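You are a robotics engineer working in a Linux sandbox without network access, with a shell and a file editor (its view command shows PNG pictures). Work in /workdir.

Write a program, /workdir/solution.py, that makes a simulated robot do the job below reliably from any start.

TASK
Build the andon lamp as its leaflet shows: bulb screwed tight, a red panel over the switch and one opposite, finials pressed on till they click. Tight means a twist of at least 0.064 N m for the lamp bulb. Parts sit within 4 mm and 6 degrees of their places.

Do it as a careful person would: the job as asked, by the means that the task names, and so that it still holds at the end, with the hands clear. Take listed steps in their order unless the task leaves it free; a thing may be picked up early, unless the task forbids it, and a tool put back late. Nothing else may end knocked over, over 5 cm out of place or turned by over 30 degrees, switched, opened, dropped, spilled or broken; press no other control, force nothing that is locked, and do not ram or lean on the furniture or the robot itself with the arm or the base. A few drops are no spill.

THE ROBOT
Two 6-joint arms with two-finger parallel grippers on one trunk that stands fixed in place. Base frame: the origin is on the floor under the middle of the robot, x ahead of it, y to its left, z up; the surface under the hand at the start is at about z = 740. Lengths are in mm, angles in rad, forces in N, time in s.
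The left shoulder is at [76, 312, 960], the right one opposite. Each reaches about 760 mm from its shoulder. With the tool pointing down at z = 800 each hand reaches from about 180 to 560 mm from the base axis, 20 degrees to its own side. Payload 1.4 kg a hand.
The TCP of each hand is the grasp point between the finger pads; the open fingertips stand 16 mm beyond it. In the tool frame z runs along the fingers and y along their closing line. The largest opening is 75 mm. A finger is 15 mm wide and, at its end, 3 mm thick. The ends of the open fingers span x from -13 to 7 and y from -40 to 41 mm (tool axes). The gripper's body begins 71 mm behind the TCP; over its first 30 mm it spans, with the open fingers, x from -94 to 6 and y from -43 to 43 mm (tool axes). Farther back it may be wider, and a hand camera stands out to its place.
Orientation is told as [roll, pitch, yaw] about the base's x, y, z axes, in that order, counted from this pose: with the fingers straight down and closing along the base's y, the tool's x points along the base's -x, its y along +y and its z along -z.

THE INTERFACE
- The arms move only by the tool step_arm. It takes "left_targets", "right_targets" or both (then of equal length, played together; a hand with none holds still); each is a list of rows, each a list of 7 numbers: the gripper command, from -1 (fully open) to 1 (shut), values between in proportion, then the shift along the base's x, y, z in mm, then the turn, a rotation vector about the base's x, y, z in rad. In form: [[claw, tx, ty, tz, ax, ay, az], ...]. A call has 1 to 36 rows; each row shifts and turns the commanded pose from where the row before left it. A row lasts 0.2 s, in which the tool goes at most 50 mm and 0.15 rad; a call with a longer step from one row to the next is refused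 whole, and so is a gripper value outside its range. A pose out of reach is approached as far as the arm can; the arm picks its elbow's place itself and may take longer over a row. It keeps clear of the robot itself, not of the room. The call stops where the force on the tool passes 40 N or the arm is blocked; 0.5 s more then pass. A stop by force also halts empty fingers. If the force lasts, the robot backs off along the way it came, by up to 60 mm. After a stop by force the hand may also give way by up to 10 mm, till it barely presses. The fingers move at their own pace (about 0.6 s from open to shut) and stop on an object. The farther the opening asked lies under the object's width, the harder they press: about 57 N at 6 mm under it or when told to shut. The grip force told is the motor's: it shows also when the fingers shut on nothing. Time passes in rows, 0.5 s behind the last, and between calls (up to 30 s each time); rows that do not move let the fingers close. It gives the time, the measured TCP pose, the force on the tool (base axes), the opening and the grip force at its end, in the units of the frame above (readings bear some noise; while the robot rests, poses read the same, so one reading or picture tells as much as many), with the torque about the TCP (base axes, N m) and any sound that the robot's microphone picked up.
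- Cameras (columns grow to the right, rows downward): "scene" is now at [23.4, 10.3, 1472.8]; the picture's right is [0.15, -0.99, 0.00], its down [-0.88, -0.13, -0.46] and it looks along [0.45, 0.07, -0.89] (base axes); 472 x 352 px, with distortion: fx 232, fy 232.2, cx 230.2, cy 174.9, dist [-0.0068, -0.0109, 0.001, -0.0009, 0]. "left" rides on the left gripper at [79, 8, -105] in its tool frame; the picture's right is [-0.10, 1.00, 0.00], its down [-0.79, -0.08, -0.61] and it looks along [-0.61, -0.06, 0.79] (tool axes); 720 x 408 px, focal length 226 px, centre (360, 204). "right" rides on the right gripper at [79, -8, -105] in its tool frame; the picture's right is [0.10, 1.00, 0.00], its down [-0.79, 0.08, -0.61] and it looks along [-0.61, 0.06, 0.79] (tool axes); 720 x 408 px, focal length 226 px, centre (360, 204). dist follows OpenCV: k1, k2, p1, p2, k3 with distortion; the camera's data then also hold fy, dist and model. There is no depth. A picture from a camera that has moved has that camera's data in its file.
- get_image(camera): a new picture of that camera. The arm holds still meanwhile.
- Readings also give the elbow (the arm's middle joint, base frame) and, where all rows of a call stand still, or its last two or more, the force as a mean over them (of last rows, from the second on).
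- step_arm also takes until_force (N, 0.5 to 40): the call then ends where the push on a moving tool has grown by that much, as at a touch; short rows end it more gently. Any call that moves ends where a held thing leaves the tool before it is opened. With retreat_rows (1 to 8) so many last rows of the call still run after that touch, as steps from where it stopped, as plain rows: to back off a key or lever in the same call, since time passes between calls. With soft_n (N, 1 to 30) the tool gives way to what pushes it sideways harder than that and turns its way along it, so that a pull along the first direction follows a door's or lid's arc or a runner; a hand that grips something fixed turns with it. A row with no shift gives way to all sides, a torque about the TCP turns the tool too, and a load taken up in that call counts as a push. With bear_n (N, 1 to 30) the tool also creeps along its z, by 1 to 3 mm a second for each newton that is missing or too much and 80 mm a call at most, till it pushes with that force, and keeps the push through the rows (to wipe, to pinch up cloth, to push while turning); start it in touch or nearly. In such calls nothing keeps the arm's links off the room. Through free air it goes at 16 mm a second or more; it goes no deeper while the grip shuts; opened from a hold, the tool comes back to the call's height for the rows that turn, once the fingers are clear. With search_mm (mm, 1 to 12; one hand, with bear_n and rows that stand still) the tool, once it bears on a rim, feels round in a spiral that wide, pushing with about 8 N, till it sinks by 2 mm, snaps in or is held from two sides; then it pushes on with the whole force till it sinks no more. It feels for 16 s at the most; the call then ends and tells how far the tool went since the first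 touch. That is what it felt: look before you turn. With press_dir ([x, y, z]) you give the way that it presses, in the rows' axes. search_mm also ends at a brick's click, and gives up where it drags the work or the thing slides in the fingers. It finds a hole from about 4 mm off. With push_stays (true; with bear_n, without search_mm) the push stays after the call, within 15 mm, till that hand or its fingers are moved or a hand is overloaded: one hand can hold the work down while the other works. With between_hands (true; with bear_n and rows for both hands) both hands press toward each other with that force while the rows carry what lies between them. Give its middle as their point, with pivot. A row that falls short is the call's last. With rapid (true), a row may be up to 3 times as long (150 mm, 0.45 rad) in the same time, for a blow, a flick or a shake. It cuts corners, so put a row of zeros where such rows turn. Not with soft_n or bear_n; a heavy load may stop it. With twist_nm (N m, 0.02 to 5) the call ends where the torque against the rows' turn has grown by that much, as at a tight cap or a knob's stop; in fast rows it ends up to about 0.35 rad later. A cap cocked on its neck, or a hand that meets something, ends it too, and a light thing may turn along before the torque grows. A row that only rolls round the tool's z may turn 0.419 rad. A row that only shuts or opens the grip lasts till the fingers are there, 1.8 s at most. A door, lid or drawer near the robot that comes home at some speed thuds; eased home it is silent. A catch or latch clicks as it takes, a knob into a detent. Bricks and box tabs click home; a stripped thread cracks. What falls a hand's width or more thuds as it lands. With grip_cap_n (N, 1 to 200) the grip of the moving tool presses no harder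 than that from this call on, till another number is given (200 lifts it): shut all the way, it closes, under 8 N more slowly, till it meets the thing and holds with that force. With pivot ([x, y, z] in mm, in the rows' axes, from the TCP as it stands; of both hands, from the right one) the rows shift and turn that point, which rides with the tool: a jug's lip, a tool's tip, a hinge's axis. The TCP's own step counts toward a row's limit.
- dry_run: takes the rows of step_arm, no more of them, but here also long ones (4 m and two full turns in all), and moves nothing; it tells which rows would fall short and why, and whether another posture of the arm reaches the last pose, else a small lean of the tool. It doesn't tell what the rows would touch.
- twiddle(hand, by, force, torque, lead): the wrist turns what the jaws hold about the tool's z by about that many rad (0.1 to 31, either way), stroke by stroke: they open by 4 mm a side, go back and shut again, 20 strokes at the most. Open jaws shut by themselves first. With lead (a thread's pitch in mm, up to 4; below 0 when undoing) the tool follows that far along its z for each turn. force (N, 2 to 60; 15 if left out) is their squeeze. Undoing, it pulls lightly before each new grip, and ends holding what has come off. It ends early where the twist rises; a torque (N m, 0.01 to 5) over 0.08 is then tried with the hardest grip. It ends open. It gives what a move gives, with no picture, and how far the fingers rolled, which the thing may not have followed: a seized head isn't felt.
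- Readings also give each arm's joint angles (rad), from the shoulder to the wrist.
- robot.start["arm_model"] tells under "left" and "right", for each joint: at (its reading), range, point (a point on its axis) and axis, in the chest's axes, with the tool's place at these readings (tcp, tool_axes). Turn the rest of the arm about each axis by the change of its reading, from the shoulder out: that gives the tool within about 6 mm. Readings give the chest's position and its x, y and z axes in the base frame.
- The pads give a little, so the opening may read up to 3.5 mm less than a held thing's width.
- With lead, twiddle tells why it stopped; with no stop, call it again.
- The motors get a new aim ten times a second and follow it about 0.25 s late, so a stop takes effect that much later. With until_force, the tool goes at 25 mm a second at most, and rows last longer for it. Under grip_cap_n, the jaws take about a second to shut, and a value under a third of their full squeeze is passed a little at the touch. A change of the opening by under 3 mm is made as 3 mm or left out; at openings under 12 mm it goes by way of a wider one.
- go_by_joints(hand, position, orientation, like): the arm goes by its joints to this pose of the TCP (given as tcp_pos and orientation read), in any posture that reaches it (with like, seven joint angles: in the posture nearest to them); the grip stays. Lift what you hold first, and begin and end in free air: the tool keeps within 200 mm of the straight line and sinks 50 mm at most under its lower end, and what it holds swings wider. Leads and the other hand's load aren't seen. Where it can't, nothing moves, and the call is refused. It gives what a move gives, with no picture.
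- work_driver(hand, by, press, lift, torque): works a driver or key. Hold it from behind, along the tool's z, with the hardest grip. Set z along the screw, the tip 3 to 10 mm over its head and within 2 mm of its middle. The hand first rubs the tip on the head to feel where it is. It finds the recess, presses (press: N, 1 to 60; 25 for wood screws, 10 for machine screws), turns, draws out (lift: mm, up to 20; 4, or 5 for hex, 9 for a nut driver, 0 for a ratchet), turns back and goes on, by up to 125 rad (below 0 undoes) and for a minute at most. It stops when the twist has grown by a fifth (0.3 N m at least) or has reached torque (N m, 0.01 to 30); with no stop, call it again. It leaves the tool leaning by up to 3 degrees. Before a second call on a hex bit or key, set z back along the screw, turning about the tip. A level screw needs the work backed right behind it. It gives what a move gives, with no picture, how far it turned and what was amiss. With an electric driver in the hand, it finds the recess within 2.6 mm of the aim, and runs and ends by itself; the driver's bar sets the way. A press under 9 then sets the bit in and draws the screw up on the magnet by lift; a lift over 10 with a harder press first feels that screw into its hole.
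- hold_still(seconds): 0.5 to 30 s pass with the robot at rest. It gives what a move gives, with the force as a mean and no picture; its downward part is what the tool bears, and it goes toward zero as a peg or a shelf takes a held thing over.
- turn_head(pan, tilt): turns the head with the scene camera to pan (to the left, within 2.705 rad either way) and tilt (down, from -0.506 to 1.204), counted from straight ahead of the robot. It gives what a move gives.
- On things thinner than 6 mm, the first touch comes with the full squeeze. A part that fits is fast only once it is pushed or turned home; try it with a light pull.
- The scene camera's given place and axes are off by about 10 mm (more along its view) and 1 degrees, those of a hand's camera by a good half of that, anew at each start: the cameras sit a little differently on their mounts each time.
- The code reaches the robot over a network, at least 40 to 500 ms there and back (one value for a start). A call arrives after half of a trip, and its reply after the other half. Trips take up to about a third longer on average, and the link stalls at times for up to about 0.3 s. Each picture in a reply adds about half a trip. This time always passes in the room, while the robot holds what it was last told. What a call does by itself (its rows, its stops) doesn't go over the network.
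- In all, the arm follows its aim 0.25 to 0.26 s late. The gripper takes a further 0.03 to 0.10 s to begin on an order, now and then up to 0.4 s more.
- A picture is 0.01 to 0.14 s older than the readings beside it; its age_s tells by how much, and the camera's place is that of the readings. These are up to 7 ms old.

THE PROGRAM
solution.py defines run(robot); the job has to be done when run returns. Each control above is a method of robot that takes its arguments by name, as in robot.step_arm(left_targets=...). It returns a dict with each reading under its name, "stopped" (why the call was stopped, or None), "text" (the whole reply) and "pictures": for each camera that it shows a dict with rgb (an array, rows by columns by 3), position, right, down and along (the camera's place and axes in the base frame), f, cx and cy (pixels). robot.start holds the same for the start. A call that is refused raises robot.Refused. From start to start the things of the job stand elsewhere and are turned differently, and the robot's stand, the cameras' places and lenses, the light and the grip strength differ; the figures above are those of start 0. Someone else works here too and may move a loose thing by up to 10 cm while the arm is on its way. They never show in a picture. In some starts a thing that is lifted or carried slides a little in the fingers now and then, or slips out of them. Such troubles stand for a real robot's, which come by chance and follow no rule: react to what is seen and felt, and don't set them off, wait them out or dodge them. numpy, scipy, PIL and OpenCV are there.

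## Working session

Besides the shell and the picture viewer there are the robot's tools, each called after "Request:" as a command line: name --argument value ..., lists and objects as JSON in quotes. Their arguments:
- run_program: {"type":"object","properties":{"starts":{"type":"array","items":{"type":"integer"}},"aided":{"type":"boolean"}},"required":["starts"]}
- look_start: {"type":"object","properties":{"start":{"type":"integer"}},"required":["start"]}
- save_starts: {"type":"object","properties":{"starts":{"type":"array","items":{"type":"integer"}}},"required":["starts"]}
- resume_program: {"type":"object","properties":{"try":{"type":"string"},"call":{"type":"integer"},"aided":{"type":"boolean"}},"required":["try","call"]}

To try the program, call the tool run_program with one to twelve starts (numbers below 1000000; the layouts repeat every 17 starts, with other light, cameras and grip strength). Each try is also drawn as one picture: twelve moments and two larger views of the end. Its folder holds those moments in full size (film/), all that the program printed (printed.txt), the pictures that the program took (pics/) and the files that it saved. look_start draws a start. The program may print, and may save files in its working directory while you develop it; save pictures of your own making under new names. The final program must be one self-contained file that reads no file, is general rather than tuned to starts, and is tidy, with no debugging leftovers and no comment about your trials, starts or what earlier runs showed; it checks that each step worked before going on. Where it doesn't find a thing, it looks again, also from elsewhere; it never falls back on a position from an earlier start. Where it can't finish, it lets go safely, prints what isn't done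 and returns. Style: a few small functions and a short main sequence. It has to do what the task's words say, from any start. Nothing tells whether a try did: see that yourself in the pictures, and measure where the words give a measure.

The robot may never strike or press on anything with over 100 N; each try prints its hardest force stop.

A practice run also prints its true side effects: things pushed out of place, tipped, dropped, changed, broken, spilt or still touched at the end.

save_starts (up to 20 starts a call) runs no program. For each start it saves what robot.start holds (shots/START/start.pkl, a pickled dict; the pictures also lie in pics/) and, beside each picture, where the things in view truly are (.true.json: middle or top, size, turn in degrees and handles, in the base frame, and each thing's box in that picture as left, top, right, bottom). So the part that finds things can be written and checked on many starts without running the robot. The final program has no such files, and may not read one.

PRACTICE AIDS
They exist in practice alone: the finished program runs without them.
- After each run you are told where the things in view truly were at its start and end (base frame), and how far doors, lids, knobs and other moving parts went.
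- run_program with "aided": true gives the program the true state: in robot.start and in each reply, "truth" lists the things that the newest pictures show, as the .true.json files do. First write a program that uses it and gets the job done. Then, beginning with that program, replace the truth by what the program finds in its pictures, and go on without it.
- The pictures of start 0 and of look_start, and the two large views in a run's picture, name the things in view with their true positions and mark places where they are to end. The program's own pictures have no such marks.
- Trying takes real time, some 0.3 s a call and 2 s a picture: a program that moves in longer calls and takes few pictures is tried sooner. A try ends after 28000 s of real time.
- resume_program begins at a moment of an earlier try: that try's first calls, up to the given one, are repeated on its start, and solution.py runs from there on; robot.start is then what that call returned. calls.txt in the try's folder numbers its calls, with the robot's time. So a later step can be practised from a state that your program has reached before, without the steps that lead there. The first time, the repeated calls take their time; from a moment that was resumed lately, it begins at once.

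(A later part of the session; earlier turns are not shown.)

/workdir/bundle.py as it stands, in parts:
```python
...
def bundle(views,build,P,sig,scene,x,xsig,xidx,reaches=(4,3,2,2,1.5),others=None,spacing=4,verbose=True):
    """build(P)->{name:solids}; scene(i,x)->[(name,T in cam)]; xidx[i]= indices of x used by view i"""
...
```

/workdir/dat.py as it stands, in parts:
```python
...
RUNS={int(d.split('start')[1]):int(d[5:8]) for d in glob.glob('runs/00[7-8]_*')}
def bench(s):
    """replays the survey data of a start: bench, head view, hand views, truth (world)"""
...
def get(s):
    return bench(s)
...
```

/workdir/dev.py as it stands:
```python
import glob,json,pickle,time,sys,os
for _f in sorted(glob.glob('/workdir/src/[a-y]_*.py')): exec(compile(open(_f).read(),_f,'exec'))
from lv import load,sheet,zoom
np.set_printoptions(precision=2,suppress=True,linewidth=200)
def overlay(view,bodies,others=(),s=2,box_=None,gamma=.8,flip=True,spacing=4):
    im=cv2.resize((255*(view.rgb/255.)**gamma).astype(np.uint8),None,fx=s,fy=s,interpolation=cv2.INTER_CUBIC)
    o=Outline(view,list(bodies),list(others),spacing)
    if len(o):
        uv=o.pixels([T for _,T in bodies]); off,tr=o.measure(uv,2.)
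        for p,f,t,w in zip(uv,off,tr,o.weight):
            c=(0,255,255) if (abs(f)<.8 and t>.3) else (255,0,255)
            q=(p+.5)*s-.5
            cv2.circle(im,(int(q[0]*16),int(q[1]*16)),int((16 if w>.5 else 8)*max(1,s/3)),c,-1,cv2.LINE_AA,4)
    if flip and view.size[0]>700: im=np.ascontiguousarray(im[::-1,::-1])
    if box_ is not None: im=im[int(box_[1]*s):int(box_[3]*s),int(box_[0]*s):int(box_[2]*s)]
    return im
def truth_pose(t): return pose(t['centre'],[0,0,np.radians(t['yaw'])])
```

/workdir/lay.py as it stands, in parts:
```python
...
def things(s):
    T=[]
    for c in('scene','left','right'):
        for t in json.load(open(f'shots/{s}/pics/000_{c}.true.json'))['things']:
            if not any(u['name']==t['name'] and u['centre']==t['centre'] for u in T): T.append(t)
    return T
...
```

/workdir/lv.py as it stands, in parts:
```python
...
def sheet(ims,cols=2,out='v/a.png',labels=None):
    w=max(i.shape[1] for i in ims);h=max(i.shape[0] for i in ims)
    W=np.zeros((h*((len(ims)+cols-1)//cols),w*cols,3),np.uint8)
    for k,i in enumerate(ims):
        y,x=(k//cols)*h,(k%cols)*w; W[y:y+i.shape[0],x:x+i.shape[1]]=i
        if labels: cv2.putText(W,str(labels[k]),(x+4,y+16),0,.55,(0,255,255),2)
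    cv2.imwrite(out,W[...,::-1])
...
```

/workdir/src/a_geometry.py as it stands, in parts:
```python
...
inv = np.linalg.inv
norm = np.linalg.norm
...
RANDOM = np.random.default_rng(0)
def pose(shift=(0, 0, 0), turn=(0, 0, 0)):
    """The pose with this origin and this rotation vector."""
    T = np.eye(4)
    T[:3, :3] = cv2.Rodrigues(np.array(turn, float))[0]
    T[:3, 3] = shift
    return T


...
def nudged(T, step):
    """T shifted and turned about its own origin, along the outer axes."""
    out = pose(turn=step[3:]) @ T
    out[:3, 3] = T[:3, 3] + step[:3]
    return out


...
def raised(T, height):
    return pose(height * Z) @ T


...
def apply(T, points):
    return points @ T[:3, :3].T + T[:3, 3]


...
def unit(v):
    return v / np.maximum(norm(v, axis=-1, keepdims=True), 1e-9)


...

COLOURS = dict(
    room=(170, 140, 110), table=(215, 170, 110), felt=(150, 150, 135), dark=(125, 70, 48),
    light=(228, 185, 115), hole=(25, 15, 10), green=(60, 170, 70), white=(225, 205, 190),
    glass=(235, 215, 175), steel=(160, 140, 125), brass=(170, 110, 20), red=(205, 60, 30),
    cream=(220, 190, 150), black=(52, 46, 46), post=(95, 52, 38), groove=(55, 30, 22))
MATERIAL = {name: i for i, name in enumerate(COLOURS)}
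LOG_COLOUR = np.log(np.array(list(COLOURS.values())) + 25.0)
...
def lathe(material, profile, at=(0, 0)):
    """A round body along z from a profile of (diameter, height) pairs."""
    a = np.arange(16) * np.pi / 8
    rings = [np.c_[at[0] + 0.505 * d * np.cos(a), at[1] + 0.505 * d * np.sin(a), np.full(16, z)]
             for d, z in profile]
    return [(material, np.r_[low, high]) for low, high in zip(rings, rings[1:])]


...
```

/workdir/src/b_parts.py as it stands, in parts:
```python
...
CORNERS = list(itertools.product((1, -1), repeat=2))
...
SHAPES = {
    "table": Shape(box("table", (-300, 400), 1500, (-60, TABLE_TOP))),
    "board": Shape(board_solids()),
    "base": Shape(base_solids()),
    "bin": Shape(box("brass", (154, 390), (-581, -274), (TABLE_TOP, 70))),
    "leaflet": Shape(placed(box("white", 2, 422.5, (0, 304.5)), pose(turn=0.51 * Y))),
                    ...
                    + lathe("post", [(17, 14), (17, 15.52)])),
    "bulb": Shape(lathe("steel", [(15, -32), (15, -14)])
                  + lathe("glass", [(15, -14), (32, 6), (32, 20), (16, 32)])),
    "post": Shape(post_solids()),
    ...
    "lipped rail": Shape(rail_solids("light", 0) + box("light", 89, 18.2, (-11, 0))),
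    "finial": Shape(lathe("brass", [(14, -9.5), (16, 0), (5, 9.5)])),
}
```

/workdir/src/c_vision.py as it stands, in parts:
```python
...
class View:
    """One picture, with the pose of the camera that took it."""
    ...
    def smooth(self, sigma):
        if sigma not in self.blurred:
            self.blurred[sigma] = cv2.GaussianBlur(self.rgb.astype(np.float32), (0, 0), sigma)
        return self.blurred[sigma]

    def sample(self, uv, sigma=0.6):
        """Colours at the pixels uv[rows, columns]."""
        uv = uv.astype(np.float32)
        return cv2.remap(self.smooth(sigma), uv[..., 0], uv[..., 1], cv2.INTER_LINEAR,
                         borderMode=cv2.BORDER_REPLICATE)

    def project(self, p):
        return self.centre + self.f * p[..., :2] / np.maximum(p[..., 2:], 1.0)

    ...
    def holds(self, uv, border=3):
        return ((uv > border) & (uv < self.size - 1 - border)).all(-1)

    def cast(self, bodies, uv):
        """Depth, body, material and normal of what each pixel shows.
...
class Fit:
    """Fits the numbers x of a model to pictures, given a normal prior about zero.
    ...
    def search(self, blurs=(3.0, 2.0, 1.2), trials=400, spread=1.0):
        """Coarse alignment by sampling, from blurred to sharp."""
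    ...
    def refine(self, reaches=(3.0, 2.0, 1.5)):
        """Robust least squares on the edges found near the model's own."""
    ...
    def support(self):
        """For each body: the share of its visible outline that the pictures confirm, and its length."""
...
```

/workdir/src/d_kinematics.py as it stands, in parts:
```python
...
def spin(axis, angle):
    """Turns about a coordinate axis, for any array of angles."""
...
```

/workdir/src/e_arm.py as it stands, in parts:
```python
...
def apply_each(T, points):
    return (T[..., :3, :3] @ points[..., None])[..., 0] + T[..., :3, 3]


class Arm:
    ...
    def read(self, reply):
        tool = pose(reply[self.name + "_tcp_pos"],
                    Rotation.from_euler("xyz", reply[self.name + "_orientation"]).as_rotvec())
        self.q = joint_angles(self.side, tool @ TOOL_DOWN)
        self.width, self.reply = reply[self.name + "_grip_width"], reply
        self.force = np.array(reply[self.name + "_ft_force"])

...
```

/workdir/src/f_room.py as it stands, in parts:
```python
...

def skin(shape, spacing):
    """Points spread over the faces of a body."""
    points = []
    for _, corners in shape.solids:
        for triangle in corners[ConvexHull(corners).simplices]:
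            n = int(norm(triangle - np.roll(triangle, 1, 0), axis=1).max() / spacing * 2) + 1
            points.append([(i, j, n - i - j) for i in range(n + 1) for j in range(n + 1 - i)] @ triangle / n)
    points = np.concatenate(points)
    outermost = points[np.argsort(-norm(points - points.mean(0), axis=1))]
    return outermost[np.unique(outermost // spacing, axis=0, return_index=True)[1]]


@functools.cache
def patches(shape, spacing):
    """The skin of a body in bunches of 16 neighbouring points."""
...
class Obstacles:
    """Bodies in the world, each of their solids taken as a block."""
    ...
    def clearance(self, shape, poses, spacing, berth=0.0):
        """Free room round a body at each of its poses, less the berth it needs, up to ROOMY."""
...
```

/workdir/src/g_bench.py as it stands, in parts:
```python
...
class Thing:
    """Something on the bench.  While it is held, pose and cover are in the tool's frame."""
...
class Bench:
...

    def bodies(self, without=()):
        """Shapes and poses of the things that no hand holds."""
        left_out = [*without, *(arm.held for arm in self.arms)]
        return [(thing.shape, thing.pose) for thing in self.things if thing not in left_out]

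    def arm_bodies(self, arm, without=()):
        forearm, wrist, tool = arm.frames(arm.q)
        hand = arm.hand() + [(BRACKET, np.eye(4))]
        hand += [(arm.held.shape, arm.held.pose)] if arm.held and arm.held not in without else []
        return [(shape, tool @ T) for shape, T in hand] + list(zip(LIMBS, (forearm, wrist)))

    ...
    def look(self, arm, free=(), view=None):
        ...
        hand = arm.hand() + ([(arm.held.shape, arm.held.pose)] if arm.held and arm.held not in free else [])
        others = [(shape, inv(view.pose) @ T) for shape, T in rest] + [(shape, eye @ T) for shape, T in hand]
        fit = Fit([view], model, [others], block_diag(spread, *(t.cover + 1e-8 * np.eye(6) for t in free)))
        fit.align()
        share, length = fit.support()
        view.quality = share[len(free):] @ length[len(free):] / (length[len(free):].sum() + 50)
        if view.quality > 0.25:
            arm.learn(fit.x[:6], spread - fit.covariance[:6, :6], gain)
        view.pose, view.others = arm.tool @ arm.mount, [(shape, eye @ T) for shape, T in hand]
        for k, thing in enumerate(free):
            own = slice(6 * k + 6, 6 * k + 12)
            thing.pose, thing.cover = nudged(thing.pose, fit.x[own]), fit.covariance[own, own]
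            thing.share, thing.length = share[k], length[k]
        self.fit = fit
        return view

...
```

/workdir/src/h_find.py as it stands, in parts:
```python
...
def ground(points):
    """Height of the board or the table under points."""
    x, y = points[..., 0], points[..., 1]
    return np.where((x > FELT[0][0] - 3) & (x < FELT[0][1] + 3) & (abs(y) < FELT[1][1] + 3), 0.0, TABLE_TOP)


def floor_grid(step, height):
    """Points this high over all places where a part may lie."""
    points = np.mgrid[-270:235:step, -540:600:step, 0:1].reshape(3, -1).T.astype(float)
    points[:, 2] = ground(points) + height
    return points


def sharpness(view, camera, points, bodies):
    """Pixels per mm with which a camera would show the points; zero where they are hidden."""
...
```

View /workdir/v/a.png

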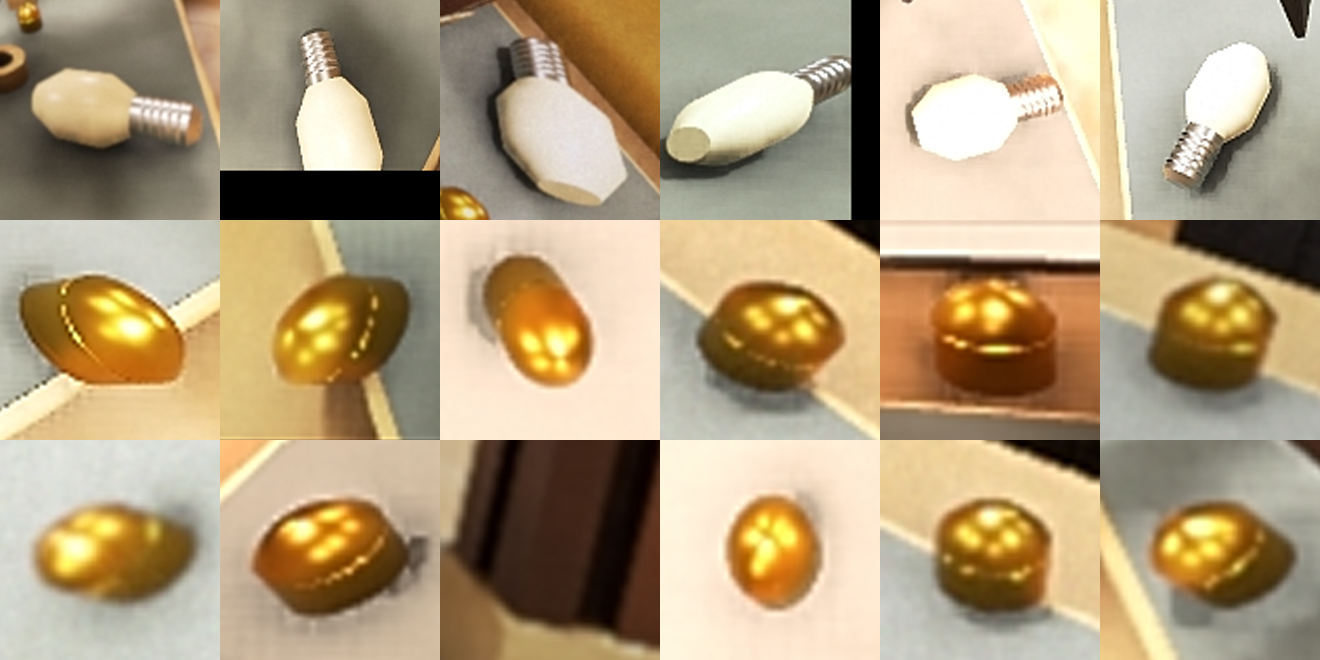

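```bash
cd /workdir && cat > t11.py <<'E'
from dat import *
from bundle import bundle
items=[];views=[];oth=[];own=[]
for s in (16,13,14,5,1,2,12,4,9):
    b,hv,V,truth=bench(s)
    for k,p,yaw,tilt in truth:
        if not((k=='bulb' and tilt==90) or (k=='finial' and tilt==0)) or (k=='bulb' and any(t[0]==k and t[1] is not p for t in truth)): continue
        vs=[v for v in V if 20<apply(inv(v.pose),p)[2]<330 and v.holds(v.project(apply(inv(v.pose),p)),20)]
        if len(vs)<2: continue
        o=[[(S,inv(v.pose)@T) for S,T in b.bodies()]+v.others for v in vs]; best=None
        for a in(np.arange(12)*np.pi/6 if k=='bulb' else [0]):
            T0=pose(p,a*Z)@(pose(turn=np.pi/2*Y) if k=='bulb' else np.eye(4))
            f=Fit(vs,lambda x:[[(SHAPES[k],inv(v.pose)@nudged(T0,x))] for v in vs],o,[1,1,.5,.002,.002,.2 if k=='bulb' else .001],2.).search((2,1.2),150).refine()
            sh=f.support()[0][0]
            if best is None or sh>best[0]: best=sh,nudged(T0,f.x)
        if best[0]>.3: own+=[len(items)]*len(vs); items.append((k,best[1])); views+=vs; oth+=o
print(len(items),len(views))
P=dict(d0=14.5,z1=-13,d1=18,z2=4,d2=32,z3=19,d3=31,d4=15,bt=32,bb=-32,fd=16,fz=-1,f1=14,fz1=3.5,f2=8,fz2=7.5,ft=9.5,fb=-9.5)
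sig={k:2 for k in P}; sig.update(fz1=0,fz2=0,bb=.5,bt=.5,ft=.5,fb=.3)
def build(P):
    globals().update(P)
    return dict(bulb=lathe('steel',[(d0,bb),(d0,z1)])+lathe('glass',[(d1,z1),(d2,z2),(d3,z3),(d4,bt)]),finial=lathe('brass',[(fd,fb),(fd,fz),(f1,fz1),(f2,fz2),(1,ft)]))
n=len(items); xs=np.concatenate([[1,1,.4,.02,.02,.05] if k=='bulb' else [1,1,.2,.002,.002,.001] for k,_ in items]); x=np.zeros(6*n)
scene=lambda i,x:[(items[own[i]][0],inv(views[i].pose)@nudged(items[own[i]][1],x[6*own[i]:][:6]))]
P,x=bundle(views,build,P,sig,scene,x,xs,[range(6*o,6*o+6) for o in own],others=lambda i,x:oth[i],reaches=(3,2,2,1.5,1.5),spacing=2)
print([(k,round(nudged(T,x[6*i:][:6])[2,3],1)) for i,(k,T) in enumerate(items)])
E
python t11.py
```

```text
26 111
reach 3 n 4251 inl 0.77 med 0.26
reach 2 n 4519 inl 0.77 med 0.27
reach 2 n 4524 inl 0.77 med 0.27
reach 1.5 n 4500 inl 0.83 med 0.24
reach 1.5 n 4476 inl 0.83 med 0.23
d0=14.57(0.29) z1=-13.39(0.37) d1=13.84(0.58) z2=1.20(0.41) d2=32.31(0.25) z3=19.88(0.41) d3=31.98(0.27) d4=15.80(0.53) bt=31.96(0.30) bb=-31.64(0.30) fd=15.48(0.07) fz=0.39(0.65) f1=15.48(0.08) f2=10.44(0.14) ft=9.47(0.47) fb=-8.83(0.11)
[('bulb', np.float64(16.3)), ('finial', np.float64(-1.8)), ('finial', np.float64(9.5)), ('finial', np.float64(9.0)), ('finial', np.float64(9.1)), ('bulb', np.float64(15.9)), ('finial', np.float64(9.6)), ('finial', np.float64(9.2)), ('finial', np.float64(9.5)), ('bulb', np.float64(16.0)), ('finial', np.float64(9.3)), ('finial', np.float64(9.3)), ('finial', np.float64(9.3)), ('finial', np.float64(9.7)), ('finial', np.float64(9.7)), ('bulb', np.float64(16.5)), ('finial', np.float64(9.1)), ('finial', np.float64(-2.0)), ('bulb', np.float64(16.3)), ('finial', np.float64(9.0)), ('finial', np.float64(9.1)), ('finial', np.float64(9.0)),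 ('finial', np.float64(9.2)), ('bulb', np.float64(16.0)), ('finial', np.float64(9.1)), ('finial', np.float64(9.1))]
```

```bash
cd /workdir && python - <<'E'
s=open('src/b_parts.py').read()
s=s.replace('''[(15, -32), (15, -14)])
                  + lathe("glass", [(15, -14), (32, 6), (32, 20), (16, 32)])),''','''[(14.4, -32), (14.4, -13.5)])
                  + lathe("glass", [(14, -13.5), (32, 1.2), (32, 19.8), (16, 32)])),''')
s=s.replace("[(14, -9.5), (16, 0), (5, 9.5)]","[(15.6, -9.1), (15.6, 1.8), (14, 4.8), (9.6, 7.7), (1, 9.6)]")
open('src/b_parts.py','w').write(s)
E
cat > t12.py <<'E'
from dat import *
import pickle
ALL={s:bench(s) for s in RUNS}
ims=[]
for s in (1,4,6,12,13,16):
    b,hv,V,truth=ALL[s]
    xs,ys=np.meshgrid(np.arange(130,-250,-1.5),np.arange(620,330,-1.5),indexing='ij'); P=np.stack([xs,ys,0*xs+8],-1)
    r=[t for t in truth if t[0]=='lipped rail']; c=max(r,key=lambda t:t[1][1])[1]
    vs=sorted([v for v in V[7:10]],key=lambda v:-sharpness(v,v.pose,c[None]+[[0,0,15]],v.others)[0])[:2]
    for v in [hv]+vs: ims.append(v.sample(v.project(apply(inv(v.pose),P))).astype(np.uint8))
sheet(ims,6)
E
python t12.py
```

```text
(no output)
```

View /workdir/v/a.png

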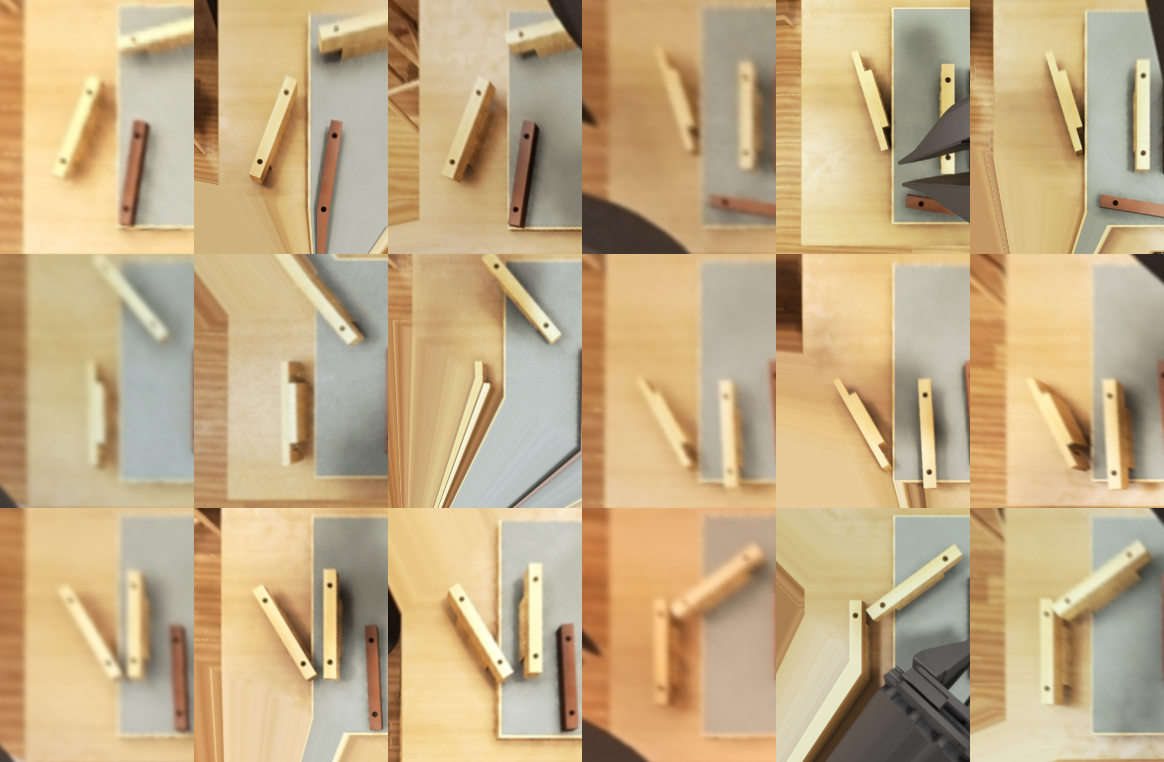

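```bash
cd /workdir && cat > t13.py <<'E'
from dat import *
S={}
for s in RUNS:
    b,hv,V,truth=bench(s)
    for v in [hv]+V:
        bod=[(Sh,inv(v.pose)@T) for Sh,T in b.bodies()]+v.others
        tint=np.log(v.smooth(.7)+25)
        def at(p,bod=bod):
            ok=sharpness(v,v.pose,p,bod)>0
            return tint[tuple(v.project(apply(inv(v.pose),p[ok])).round().astype(int)[:,::-1].T)]
        g=floor_grid(15,.5); f=at(g[g[:,2]>0])
        if len(f)<30: continue
        felt=np.median(f,0); S.setdefault('felt',[]).append(f[::20]-felt); S.setdefault('abs',[]).append(felt[None]); S.setdefault('table',[]).append(at(g[(g[:,2]<0)&(g[:,0]>-230)])[::10]-felt)
        for k,p,yaw,tilt in truth:
            if tilt and k!='bulb' and 'panel' not in k or k=='post': continue
            L={'battery':[(0,0,8.5),(15,8,8.5),(-15,-8,8.5)],'holder':[(21*a,21*c,-6) for a,c in CORNERS],'bulb':[(0,0,6),(3,3,8)],'finial':[(0,0,3),(3,0,3),(-3,0,3),(0,3,3),(0,-3,3)],'plain rail':[(x,0,5.5) for x in(-30,0,30)],'lipped rail':[(x,0,11) for x in(-30,0,30)]}.get(k)
            if L is None: L=[(x,y,z) for x in(-10,10) for y in(-3,3) for z in(25,5)]; S.setdefault(k,[]).append(at(apply(pose(p,np.radians(yaw)*Z),np.array(L,float)))-felt); continue
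            S.setdefault(k,[]).append(at(apply(pose(p,np.radians(yaw)*Z),np.array(L,float)))-felt)
M=np.array([[1,-1,0],[0,-1,1],[1/3,1/3,1/3]])
for k,a in S.items():
    a=np.concatenate(a)@M.T; print('%-12s'%k,len(a),*np.percentile(a,[5,50,95],axis=0).T)
E
python t13.py
```

```text
felt         4417 [-0.03 -0.    0.15] [-0.15  0.    0.04] [-0.57 -0.01  0.13]
abs          150 [-0.03  0.02  0.09] [-0.12 -0.08 -0.04] [5.09 5.29 5.42]
table        5362 [0.04 0.12 0.27] [-0.34 -0.22 -0.06] [-0.37  0.02  0.2 ]
battery      221 [-0.7  -0.54 -0.26] [-0.48 -0.33 -0.14] [-0.45 -0.11  0.04]
holder       278 [-0.05 -0.01  0.03] [0.01 0.06 0.1 ] [0.11 0.28 0.38]
red panel    710 [0.12 0.63 0.93] [-0.36 -0.27 -0.12] [-0.89 -0.55 -0.02]
plain rail   429 [0.12 0.32 0.43] [-0.29 -0.17 -0.02] [-0.52 -0.27  0.06]
cream panel  766 [0.02 0.09 0.27] [-0.25 -0.11 -0.04] [-0.54  0.05  0.22]
lipped rail  377 [-0.07  0.03  0.09] [-0.22 -0.09 -0.  ] [0.06 0.21 0.36]
bulb         126 [-0.04 -0.    0.09] [-0.08  0.03  0.1 ] [-0.09  0.27  0.38]
finial       759 [0.08 0.17 0.31] [-1.   -0.63 -0.34] [-0.63 -0.22  0.02]
```

```bash
cd /workdir && python - <<'E'
s=open('src/a_geometry.py').read()
a=s.index('COLOURS = dict('); b=s.index('MATERIAL =')
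s=s[:a]+'''COLOURS = dict(
    room=(170, 140, 110), table=(220, 188, 133), felt=(178, 173, 158), dark=(175, 118, 88),
    light=(243, 228, 186), hole=(35, 25, 20), green=(119, 217, 136), white=(240, 237, 232),
    glass=(240, 235, 222), steel=(180, 165, 150), brass=(204, 164, 68), red=(235, 108, 70),
    cream=(240, 218, 180), black=(60, 55, 55), post=(130, 82, 62), groove=(65, 40, 30))
'''+s[b:]
open('src/a_geometry.py','w').write(s)
s=open('src/g_bench.py').read()
s=s.replace('''        view.pose, view.others = arm.tool @ arm.mount, [(shape, eye @ T) for shape, T in hand]
''','''        view.pose = arm.tool @ arm.mount
        view.others = [(shape, inv(view.pose) @ T) for a in self.arms for shape, T in self.arm_bodies(a, free)]
''')
open('src/g_bench.py','w').write(s)
E
cat > src/i_detect.py <<'E'


# ---------------------------------------------------------------- finding loose parts

UPRIGHT, ON_SIDE, ON_END, UPSIDE_DOWN = (pose(turn=np.pi / 2 * t) for t in (0 * X, X, Y, 2 * X))
# For each kind of part: its main material, and the ways in which it can lie.
LOOKS = {
    "battery": ("green", [UPRIGHT, ON_SIDE, ON_END]),
    "holder": ("white", [UPRIGHT, ON_SIDE, UPSIDE_DOWN]),
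    "bulb": ("glass", [ON_END, UPSIDE_DOWN]),
    "plain rail": ("dark", [UPRIGHT, ON_SIDE]),
    "lipped rail": ("light", [UPRIGHT, ON_SIDE, UPSIDE_DOWN]),
    "finial": ("brass", [UPRIGHT, ON_END]),
    "post": ("post", [ON_END]),
    "red panel": ("red", [ON_SIDE]),
    "cream panel": ("cream", [ON_SIDE]),
}
HUES = np.array([[1, -1, 0], [0, -1, 1], [1 / 3, 1 / 3, 1 / 3]], np.float32).T
LYING_FLAT = np.array([3, 3, 0.3, 0.005, 0.005, 0.12])
LYING_ASLANT = np.array([3, 3, 3, 0.12, 0.12, 0.12])


def study(bench, view):
    """Prepares a picture for finding parts: its colours against the felt, and the depth of what is known."""
    view.known = [(shape, inv(view.pose) @ T) for shape, T in bench.bodies(bench.loose())] + view.others
    uv = np.mgrid[2:view.size[1]:4, 2:view.size[0]:4][::-1]
    depth, _, material, _ = view.cast(view.known, uv.reshape(2, -1).T.astype(float))
    view.depth = depth.reshape(uv.shape[1:])
    tint = np.log(view.smooth(0.7) + 25) @ HUES
    felt = tint[uv[1], uv[0]].reshape(-1, 3)[material == MATERIAL["felt"]]
    usual = LOG_COLOUR[MATERIAL["felt"]] @ HUES
    view.tint = tint - (np.percentile(felt, 55, axis=0) if len(felt) > 50 else usual).astype(np.float32)
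    return view


def likeness(tint, material):
    """How much colours look like a material, from 0 to 1."""
    mean = (LOG_COLOUR[MATERIAL[material]] - LOG_COLOUR[MATERIAL["felt"]]) @ HUES
    spread = [0.05, 0.05, 0.1 if mean[2] > 0 else 0.25] + np.array([0.25, 0.25, 0.1]) * abs(mean)
    off = (tint - mean.astype(np.float32)) / spread.astype(np.float32)
    return 1 / (1 + np.einsum("...i,...i", off, off) / 6) ** 2


def probe(view, points):
    """Colours at points[n, m] of the world, and the weight of each: zero where it is hidden."""
    seen = apply(inv(view.pose).astype(np.float32), points.astype(np.float32))
    uv = view.project(seen).astype(np.float32)
    cell = (uv / 4).astype(int)
    depth = view.depth[cell[..., 1].clip(0, len(view.depth) - 1), cell[..., 0].clip(0, view.depth.shape[1] - 1)]
    z = np.maximum(seen[..., 2], 1)
    weight = (view.holds(uv) & (z > 30) & (z < depth + 6)) * np.minimum(view.f / z, 1.5)
    return cv2.remap(view.tint, uv[..., 0], uv[..., 1], cv2.INTER_LINEAR), weight


@functools.cache
def stencil(kind, rest):
    """A part resting on z = 0, and points just inside and just outside its outline as seen from above."""
    shape, T = SHAPES[kind], LOOKS[kind][1][rest]
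    T = raised(T, -apply(T, shape.points)[:, 2].min())
    above = View(dict(f=9000, cx=100.5, cy=100.5, rgb=np.zeros((201, 201, 3)),
                      right=X, down=-Y, along=-Z, position=9000 * Z))
    uv = np.mgrid[:201, :201][::-1].reshape(2, -1).T
    depth = above.cast([(shape, inv(above.pose) @ T)], uv)[0].reshape(201, 201)
    inset = cv2.distanceTransform((depth < 9001).astype(np.uint8), cv2.DIST_L2, 5)
    ring = cv2.findContours((inset > 3).astype(np.uint8), cv2.RETR_EXTERNAL, cv2.CHAIN_APPROX_NONE)[0][0][:, 0]
    count = 12 + len(ring) // 16
    u, v = ring[np.arange(count) * len(ring) // count].T
    dv, du = np.gradient(cv2.GaussianBlur(inset, (0, 0), 1.5))
    inside = np.c_[u - 100, 100 - v, 9000 - depth[v, u]]
    outside = inside + 6.5 * unit(np.c_[-du[v, u], dv[v, u], np.zeros(count)])
    return T, apply(inv(T), inside), apply(inv(T), outside)


def stencil_scores(kind, rest, poses, views):
    """How well the pictures show a part's colour inside its outline and another outside, at each pose."""
    _, inside, outside = stencil(kind, rest)
    inner, outer = (p @ poses[:, :3, :3].transpose(0, 2, 1) + poses[:, None, :3, 3] for p in (inside, outside))
    score, total = 0, 0.25 * len(inside)
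    for view in views:
        (a, weight), (b, _) = probe(view, inner), probe(view, outer)
        contrast = np.sqrt(np.einsum("...i,...i", a - b, a - b))
        score += (weight * likeness(a, LOOKS[kind][0]) * contrast / (contrast + 0.15)).sum(1)
        total += weight.sum(1)
    return score / total


def proposals(kind, views, places):
    """Likely poses of a kind of part near the places, the best first, each with its way of lying."""
    material, rests = LOOKS[kind]
    round_about = 16 * np.array([0 * X, X, Y, -X, -Y])
    salience, total = 0, 0.25
    for view in views:
        tint, weight = probe(view, places[:, None] + round_about)
        contrast = norm(tint[:, 1:] - tint[:, :1], axis=2).max(1)
        salience += weight[:, 0] * likeness(tint[:, 0], material) * contrast / (contrast + 0.15)
        total += weight[:, 0]
    chance = (salience / total) ** 4 + 1e-12
    found = []
    for rest in range(len(rests)):
        T, inside, _ = stencil(kind, rest)
        n = 300 * len(inside) if len(places) > 5000 else 80 * len(inside)
        poses = spin(2, RANDOM.uniform(0, 2 * np.pi, n)) @ T
        anchors = apply_each(poses, inside[RANDOM.integers(len(inside), size=n)] * RANDOM.uniform(0.6, 1, (n, 1)))
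        poses[:, :2, 3] += (places[RANDOM.choice(len(places), n, p=chance / chance.sum())] - anchors)[:, :2]
        poses[:, 2, 3] += ground(poses[:, :3, 3])
        size = norm(inside, axis=1).max()
        for jitter in (1.0, 0.7, 0.4, 0.25, 0):
            scores = stencil_scores(kind, rest, poses, views)
            best = distinct(poses, scores, 0.3 * size, 25 if jitter else 8)
            poses, scores = poses[best], scores[best]
            if jitter:
                poses = np.concatenate([poses, jittered(np.repeat(poses, 40, axis=0), size, jitter)])
        found += [(score, rest, T) for score, T in zip(scores, poses)]
    return sorted(found, key=lambda item: -item[0])


def distinct(poses, scores, apart, count):
    """Indices of the best poses that differ in place or heading."""
    marks = np.c_[poses[:, :3, 3] / apart, 1.2 * poses[:, :2, :3].reshape(-1, 6)]
    scores, chosen = scores.copy(), []
    while len(chosen) < count and scores.max() >= 0:
        chosen.append(scores.argmax())
        scores[norm(marks - marks[chosen[-1]], axis=1) < 1] = -1
    return chosen


def jittered(poses, size, scale):
    steps = RANDOM.normal(0, scale, (len(poses), 6))
    turns = Rotation.from_rotvec(steps[:, 3:] * [3, 3, 6] / max(size, 30)).as_matrix()
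    out = poses.copy()
    out[:, :3, :3] = turns @ poses[:, :3, :3]
    out[:, :3, 3] += steps[:, :3] * [3, 3, 2]
    out[:, :2, 3] += poses[:, :2, 0] * RANDOM.normal(0, scale * size / 8, (len(poses), 1))
    return out


def fitted(kind, T, spread, views, bodies):
    """A part fitted to pictures from a first guess, with the share of its outline that they confirm."""
    def model(x):
        return [[(SHAPES[kind], inv(view.pose) @ nudged(T, x))] for view in views]

    others = [[(shape, inv(view.pose) @ at) for shape, at in bodies] + view.others for view in views]
    fit = Fit(views, model, others, spread, 3.0).search((2, 1.2), 180).refine()
    part = Thing(kind, nudged(T, fit.x))
    part.cover, part.share, part.length = fit.covariance, *(value[0] for value in fit.support())
    return part


def settled(kind, rest, T, views, bodies):
    """The better of two fits: lying flat on the board or the table, or lying aslant."""
    flat = stencil(kind, rest)[0]
    turn = T @ inv(flat)
    flat = pose([*T[:2, 3], 0], np.arctan2(turn[1, 0] - turn[0, 1], turn[0, 0] + turn[1, 1]) * Z) @ flat
    points = apply(flat, skin(SHAPES[kind], 6))
    flat = raised(flat, np.percentile(ground(points[points[:, 2] < 2.5]), 60))
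    level, aslant = (fitted(kind, *guess, views, bodies) for guess in ((flat, LYING_FLAT), (T, LYING_ASLANT)))
    level.share += 0.04 + 1.5 / norm(SHAPES[kind].points, axis=1).max()
    part = max(level, aslant, key=lambda part: part.share)
    part.merit = part.share * np.sqrt(stencil_scores(kind, rest, part.pose[None], views)[0])
    part.rest, part.flat = rest, part is level
    return part


def detect(bench, kind, views, places, count=1):
    """Up to so many parts of a kind that the pictures show near the places, apart from the known things."""
    found, guesses = [], proposals(kind, views, places)
    while len(found) < count:
        bodies = bench.bodies() + [(part.shape, part.pose) for part in found]
        taken = [part.pose[:3, 3] for part in bench.loose() + found]
        guesses = [g for g in guesses if g[0] > 0.12 and all(norm(g[2][:3, 3] - p) > 13 for p in taken)]
        if not guesses:
            break
        place = guesses[0][2][:3, 3]
        reach = 6 + 0.4 * norm(SHAPES[kind].points, axis=1).max()
        here = [g for g in guesses if norm(g[2][:3, 3] - place) < reach]
        rivals = [g for g in here if g[0] > 0.7 * here[0][0]][:4]
        guesses = [g for g in guesses if all(g is not h for h in here)]
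        best = sorted(views, key=lambda view: -probe(view, place[None, None] + 8 * np.eye(3))[1].sum())[:3]
        part = max((settled(kind, rest, T, best, bodies) for _, rest, T in rivals), key=lambda p: p.merit)
        part.score = here[0][0]
        overlap = Obstacles(bodies[2:]).clearance(part.shape, part.pose[None], 6)[0]
        part.overlap = overlap
        DEBUG.append(part)
        if part.merit > 0.25 and overlap > -6:
            found.append(part)
    return found
DEBUG = []
E
python - <<'E'
s=open('/workdir/src/g_bench.py').read()
s=s.replace('''    def bodies(self, without=()):''','''    def loose(self):
        return [t for t in self.things if t.kind in LOOKS and not t.landmark and not t.seated
                and t not in (arm.held for arm in self.arms) and "panel" not in t.kind]

    def bodies(self, without=()):''')
open('/workdir/src/g_bench.py','w').write(s)
s=open('/workdir/src/f_room.py').read()
s=s.replace('def skin(','@functools.cache\ndef skin(')
open('/workdir/src/f_room.py','w').write(s)
s=open('/workdir/src/i_detect.py').read()
s=s.replace('''    return cv2.remap(view.tint, uv[..., 0], uv[..., 1], cv2.INTER_LINEAR), weight''','''    return np.concatenate([cv2.remap(view.tint, rows, None, cv2.INTER_LINEAR)
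                           for rows in np.array_split(uv, len(uv) // 30000 + 1)]), weight''')
open('/workdir/src/i_detect.py','w').write(s)
E
cat > t14.py <<'E'
from dat import *
for s in ([int(a) for a in sys.argv[1:]] or sorted(RUNS)):
    b,hv,V,truth=bench(s); t0=time.time(); views=[study(b,v) for v in [hv]+[v for v in V if v.tag=='survey']]; t1=time.time(); places=floor_grid(4,10); o=''
    for kind,n in(('battery',1),('holder',1),('bulb',1),('plain rail',2),('lipped rail',2),('finial',4)):
        DEBUG.clear(); F=detect(b,kind,views,places,n); b.things+=F
        for p in DEBUG:
            t=min((t for t in truth if t[0]==kind),key=lambda t:norm(t[1]-p.pose[:3,3])); e=norm(t[1]-p.pose[:3,3]); tilt=np.degrees(np.arccos(p.pose[2,2].clip(-1,1)))
            o+=f" {'' if p in F else 'X'}{kind[:3]}[{p.score:.2f} {p.merit:.2f} "+(f"e{e:.0f}"+(f" T{tilt:.0f}/{t[3]}" if abs(tilt-t[3])>3 else '') if e<30 else f"@{p.pose[0,3]:.0f},{p.pose[1,3]:.0f} t{tilt:.0f}")+']'
        if len(F)<n: o+=' MISSING'
    print(s,'%.0f+%.0fs'%(t1-t0,time.time()-t1),o)
E
python t14.py
```

```text
1 1+16s  bat[0.46 0.37 e8 T113/38] hol[0.49 0.57 e1] bul[0.43 0.33 e1] pla[0.48 0.54 e1] pla[0.43 0.56 e1] lip[0.37 0.54 e1] lip[0.35 0.38 e1] fin[0.51 0.45 e2] fin[0.41 0.47 e2 T90/0] MISSING
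2 1+20s  bat[0.42 0.41 e2] Xhol[0.31 0.03 @257,5 t90] Xhol[0.30 0.18 @216,15 t90] Xhol[0.25 0.15 @239,24 t90] Xhol[0.25 0.04 @203,27 t90] Xhol[0.25 0.04 @218,93 t90] Xhol[0.22 0.18 @243,180 t7] Xhol[0.22 0.15 @247,157 t11] Xhol[0.17 0.02 @242,85 t180] Xhol[0.15 0.09 @204,195 t180] Xhol[0.14 0.07 @272,192 t180] MISSING Xbul[0.22 0.06 @239,-87 t180] Xbul[0.22 0.14 @214,34 t90] Xbul[0.20 0.07 @237,182 t180] Xbul[0.20 0.05 @204,146 t90] Xbul[0.19 0.04 @227,113 t90] Xbul[0.19 0.07 @229,181 t90] MISSING Xpla[0.34 0.11 e15] Xpla[0.28 0.15 e21 T92/13] Xpla[0.27 0.06 @2,280 t0] Xpla[0.27 0.22 @21,68 t5] Xpla[0.27 0.01 @-57,26 t90] Xpla[0.25 0.13 @-71,157 t90] MISSING lip[0.35 0.33 @-140,467 t7] Xlip[0.27 0.14 @-234,442 t0] Xlip[0.24 0.08 @-174,435 t90] MISSING fin[0.38 0.43 e1] MISSING
4 1+19s  bat[0.35 0.41 e1] hol[0.45 0.52 e1] Xbul[0.34 0.16 e17 T180/90] Xbul[0.31 0.08 @198,-0 t90] Xbul[0.31 0.05 @206,79 t96] Xbul[0.29 0.10 @203,135 t90] Xbul[0.29 0.07 @220,257 t90] MISSING pla[0.40 0.44 e8] pla[0.35 0.35 e8] lip[0.30 0.41 e9] Xlip[0.28 0.25 @-92,370 t178] Xlip[0.24 0.23 e1] MISSING fin[0.51 0.57 e0] MISSING
5 1+17s  bat[0.37 0.51 e0] hol[0.43 0.43 e1] Xbul[0.30 0.08 @224,-102 t90] Xbul[0.30 0.07 @213,-97 t90] Xbul[0.29 0.07 @217,-91 t180] Xbul[0.29 0.07 @226,132 t90] Xbul[0.29 0.04 @241,-2 t90] MISSING Xpla[0.29 0.12 @74,-5 t90] Xpla[0.29 0.04 @104,615 t0] Xpla[0.28 0.19 e12 T11/0] Xpla[0.28 0.14 @-42,246 t80] Xpla[0.26 0.13 @-83,446 t95] Xpla[0.25 0.05 @41,541 t90] Xpla[0.24 0.09 @-33,482 t0] MISSING lip[0.39 0.44 e7 T11/0] lip[0.35 0.42 e14 T18/0] fin[0.53 0.37 e2 T0/90] MISSING
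6 1+19s  bat[0.49 0.60 e0] hol[0.55 0.59 e0] Xbul[0.36 0.07 @212,89 t90] bul[0.35 0.39 e0] pla[0.52 0.45 e1] pla[0.46 0.44 e1] lip[0.40 0.47 e2] Xlip[0.31 0.23 e7 T10/90] Xlip[0.26 0.18 @20,386 t180] MISSING fin[0.57 0.59 @-78,-168 t0] MISSING
9 1+15s  bat[0.59 0.48 e1] hol[0.52 0.59 e0] Xbul[0.36 0.19 e18 T162/90] Xbul[0.31 0.20 @201,162 t90] Xbul[0.31 0.05 @196,-40 t90] Xbul[0.30 0.08 @-110,-264 t90] Xbul[0.30 0.12 @188,140 t90] MISSING pla[0.49 0.60 e4] pla[0.47 0.47 e1] lip[0.47 0.62 e2] lip[0.35 0.55 e2] fin[0.54 0.59 @-75,-117 t0] fin[0.45 0.39 e1 T90/0] MISSING
12 1+15s  bat[0.65 0.54 e1] hol[0.53 0.53 e1] bul[0.43 0.34 e1] pla[0.49 0.64 e2] pla[0.44 0.46 e1] lip[0.37 0.49 e2] lip[0.31 0.28 @-204,389 t2] fin[0.52 0.55 e0] MISSING
13 1+13s  bat[0.63 0.55 e1] hol[0.53 0.54 e1] Xbul[0.36 0.09 @158,234 t90] Xbul[0.36 0.10 @171,-113 t90] Xbul[0.36 0.07 @161,-29 t90] Xbul[0.35 0.09 @160,55 t90] Xbul[0.28 0.05 @171,243 t180] Xbul[0.28 0.07 @160,-114 t180] MISSING pla[0.48 0.48 e1] pla[0.43 0.56 e1] lip[0.41 0.61 e0] lip[0.41 0.43 e0] fin[0.51 0.58 e0] fin[0.51 0.49 @-168,-186 t0] fin[0.46 0.40 e2 T90/0] MISSING
14 1+17s  bat[0.41 0.27 e2] hol[0.52 0.49 e1] Xbul[0.41 0.19 @63,-407 t166] bul[0.32 0.34 e4] pla[0.39 0.33 e4] pla[0.37 0.41 e2] lip[0.33 0.32 e2] lip[0.29 0.26 e0] fin[0.50 0.56 @-104,-4 t0] fin[0.49 0.56 e1] fin[0.48 0.53 e1] MISSING
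16 1+16s  bat[0.42 0.36 e0] hol[0.35 0.28 e1] Xbul[0.22 0.06 @186,-91 t90] Xbul[0.22 0.05 @188,-10 t90] Xbul[0.21 0.05 @-191,-129 t180] Xbul[0.21 0.06 @181,-184 t90] Xbul[0.21 0.04 @203,-24 t90] Xbul[0.20 0.07 @194,163 t90] Xbul[0.20 0.09 @199,-212 t90] Xbul[0.20 0.12 @211,188 t90] MISSING pla[0.47 0.46 e1] pla[0.43 0.43 e1] lip[0.38 0.51 e1] lip[0.29 0.32 e2] fin[0.49 0.52 @40,-95 t0] fin[0.39 0.37 e1 T90/0] fin[0.38 0.40 e2 T90/0] MISSING
```

```bash
cd /workdir && cat > t15.py <<'E'
from dat import *
ims=[]
for s,ids in((2,(7,8)),(4,(8,)),(5,(7,8,9))):
    b,hv,V,truth=bench(s)
    print(s,[(round(v.quality,2),v.innov[:3].round().tolist()) for v in V[7:11]])
    for i in ids:
        v=V[i]; B=[(t.shape,inv(v.pose)@t.pose) for t in b.things if t.landmark or 'panel' in t.kind]+[(SHAPES[k],inv(v.pose)@pose(p,np.radians(y)*Z)) for k,p,y,t in truth if 'rail' in k and not t]
        ims.append(overlay(v,B,v.others+[(SHAPES['table'],inv(v.pose))],1,spacing=5))
sheet(ims,2)
E
python t15.py
```

```text
2 [(np.float64(0.21), [0.0, 0.0, 0.0]), (np.float64(0.24), [0.0, 0.0, 0.0]), (np.float64(0.59), [9.0, -9.0, 6.0]), (np.float64(0.73), [1.0, -0.0, -3.0])]
4 [(np.float64(0.16), [0.0, 0.0, 0.0]), (np.float64(0.69), [10.0, -13.0, 11.0]), (np.float64(0.86), [6.0, -6.0, -4.0]), (np.float64(0.76), [-1.0, 1.0, -0.0])]
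5 [(np.float64(0.34), [9.0, -21.0, -25.0]), (np.float64(0.53), [4.0, 2.0, 1.0]), (np.float64(0.31), [-6.0, -3.0, -1.0]), (np.float64(0.13), [1.0, 1.0, -0.0])]
```

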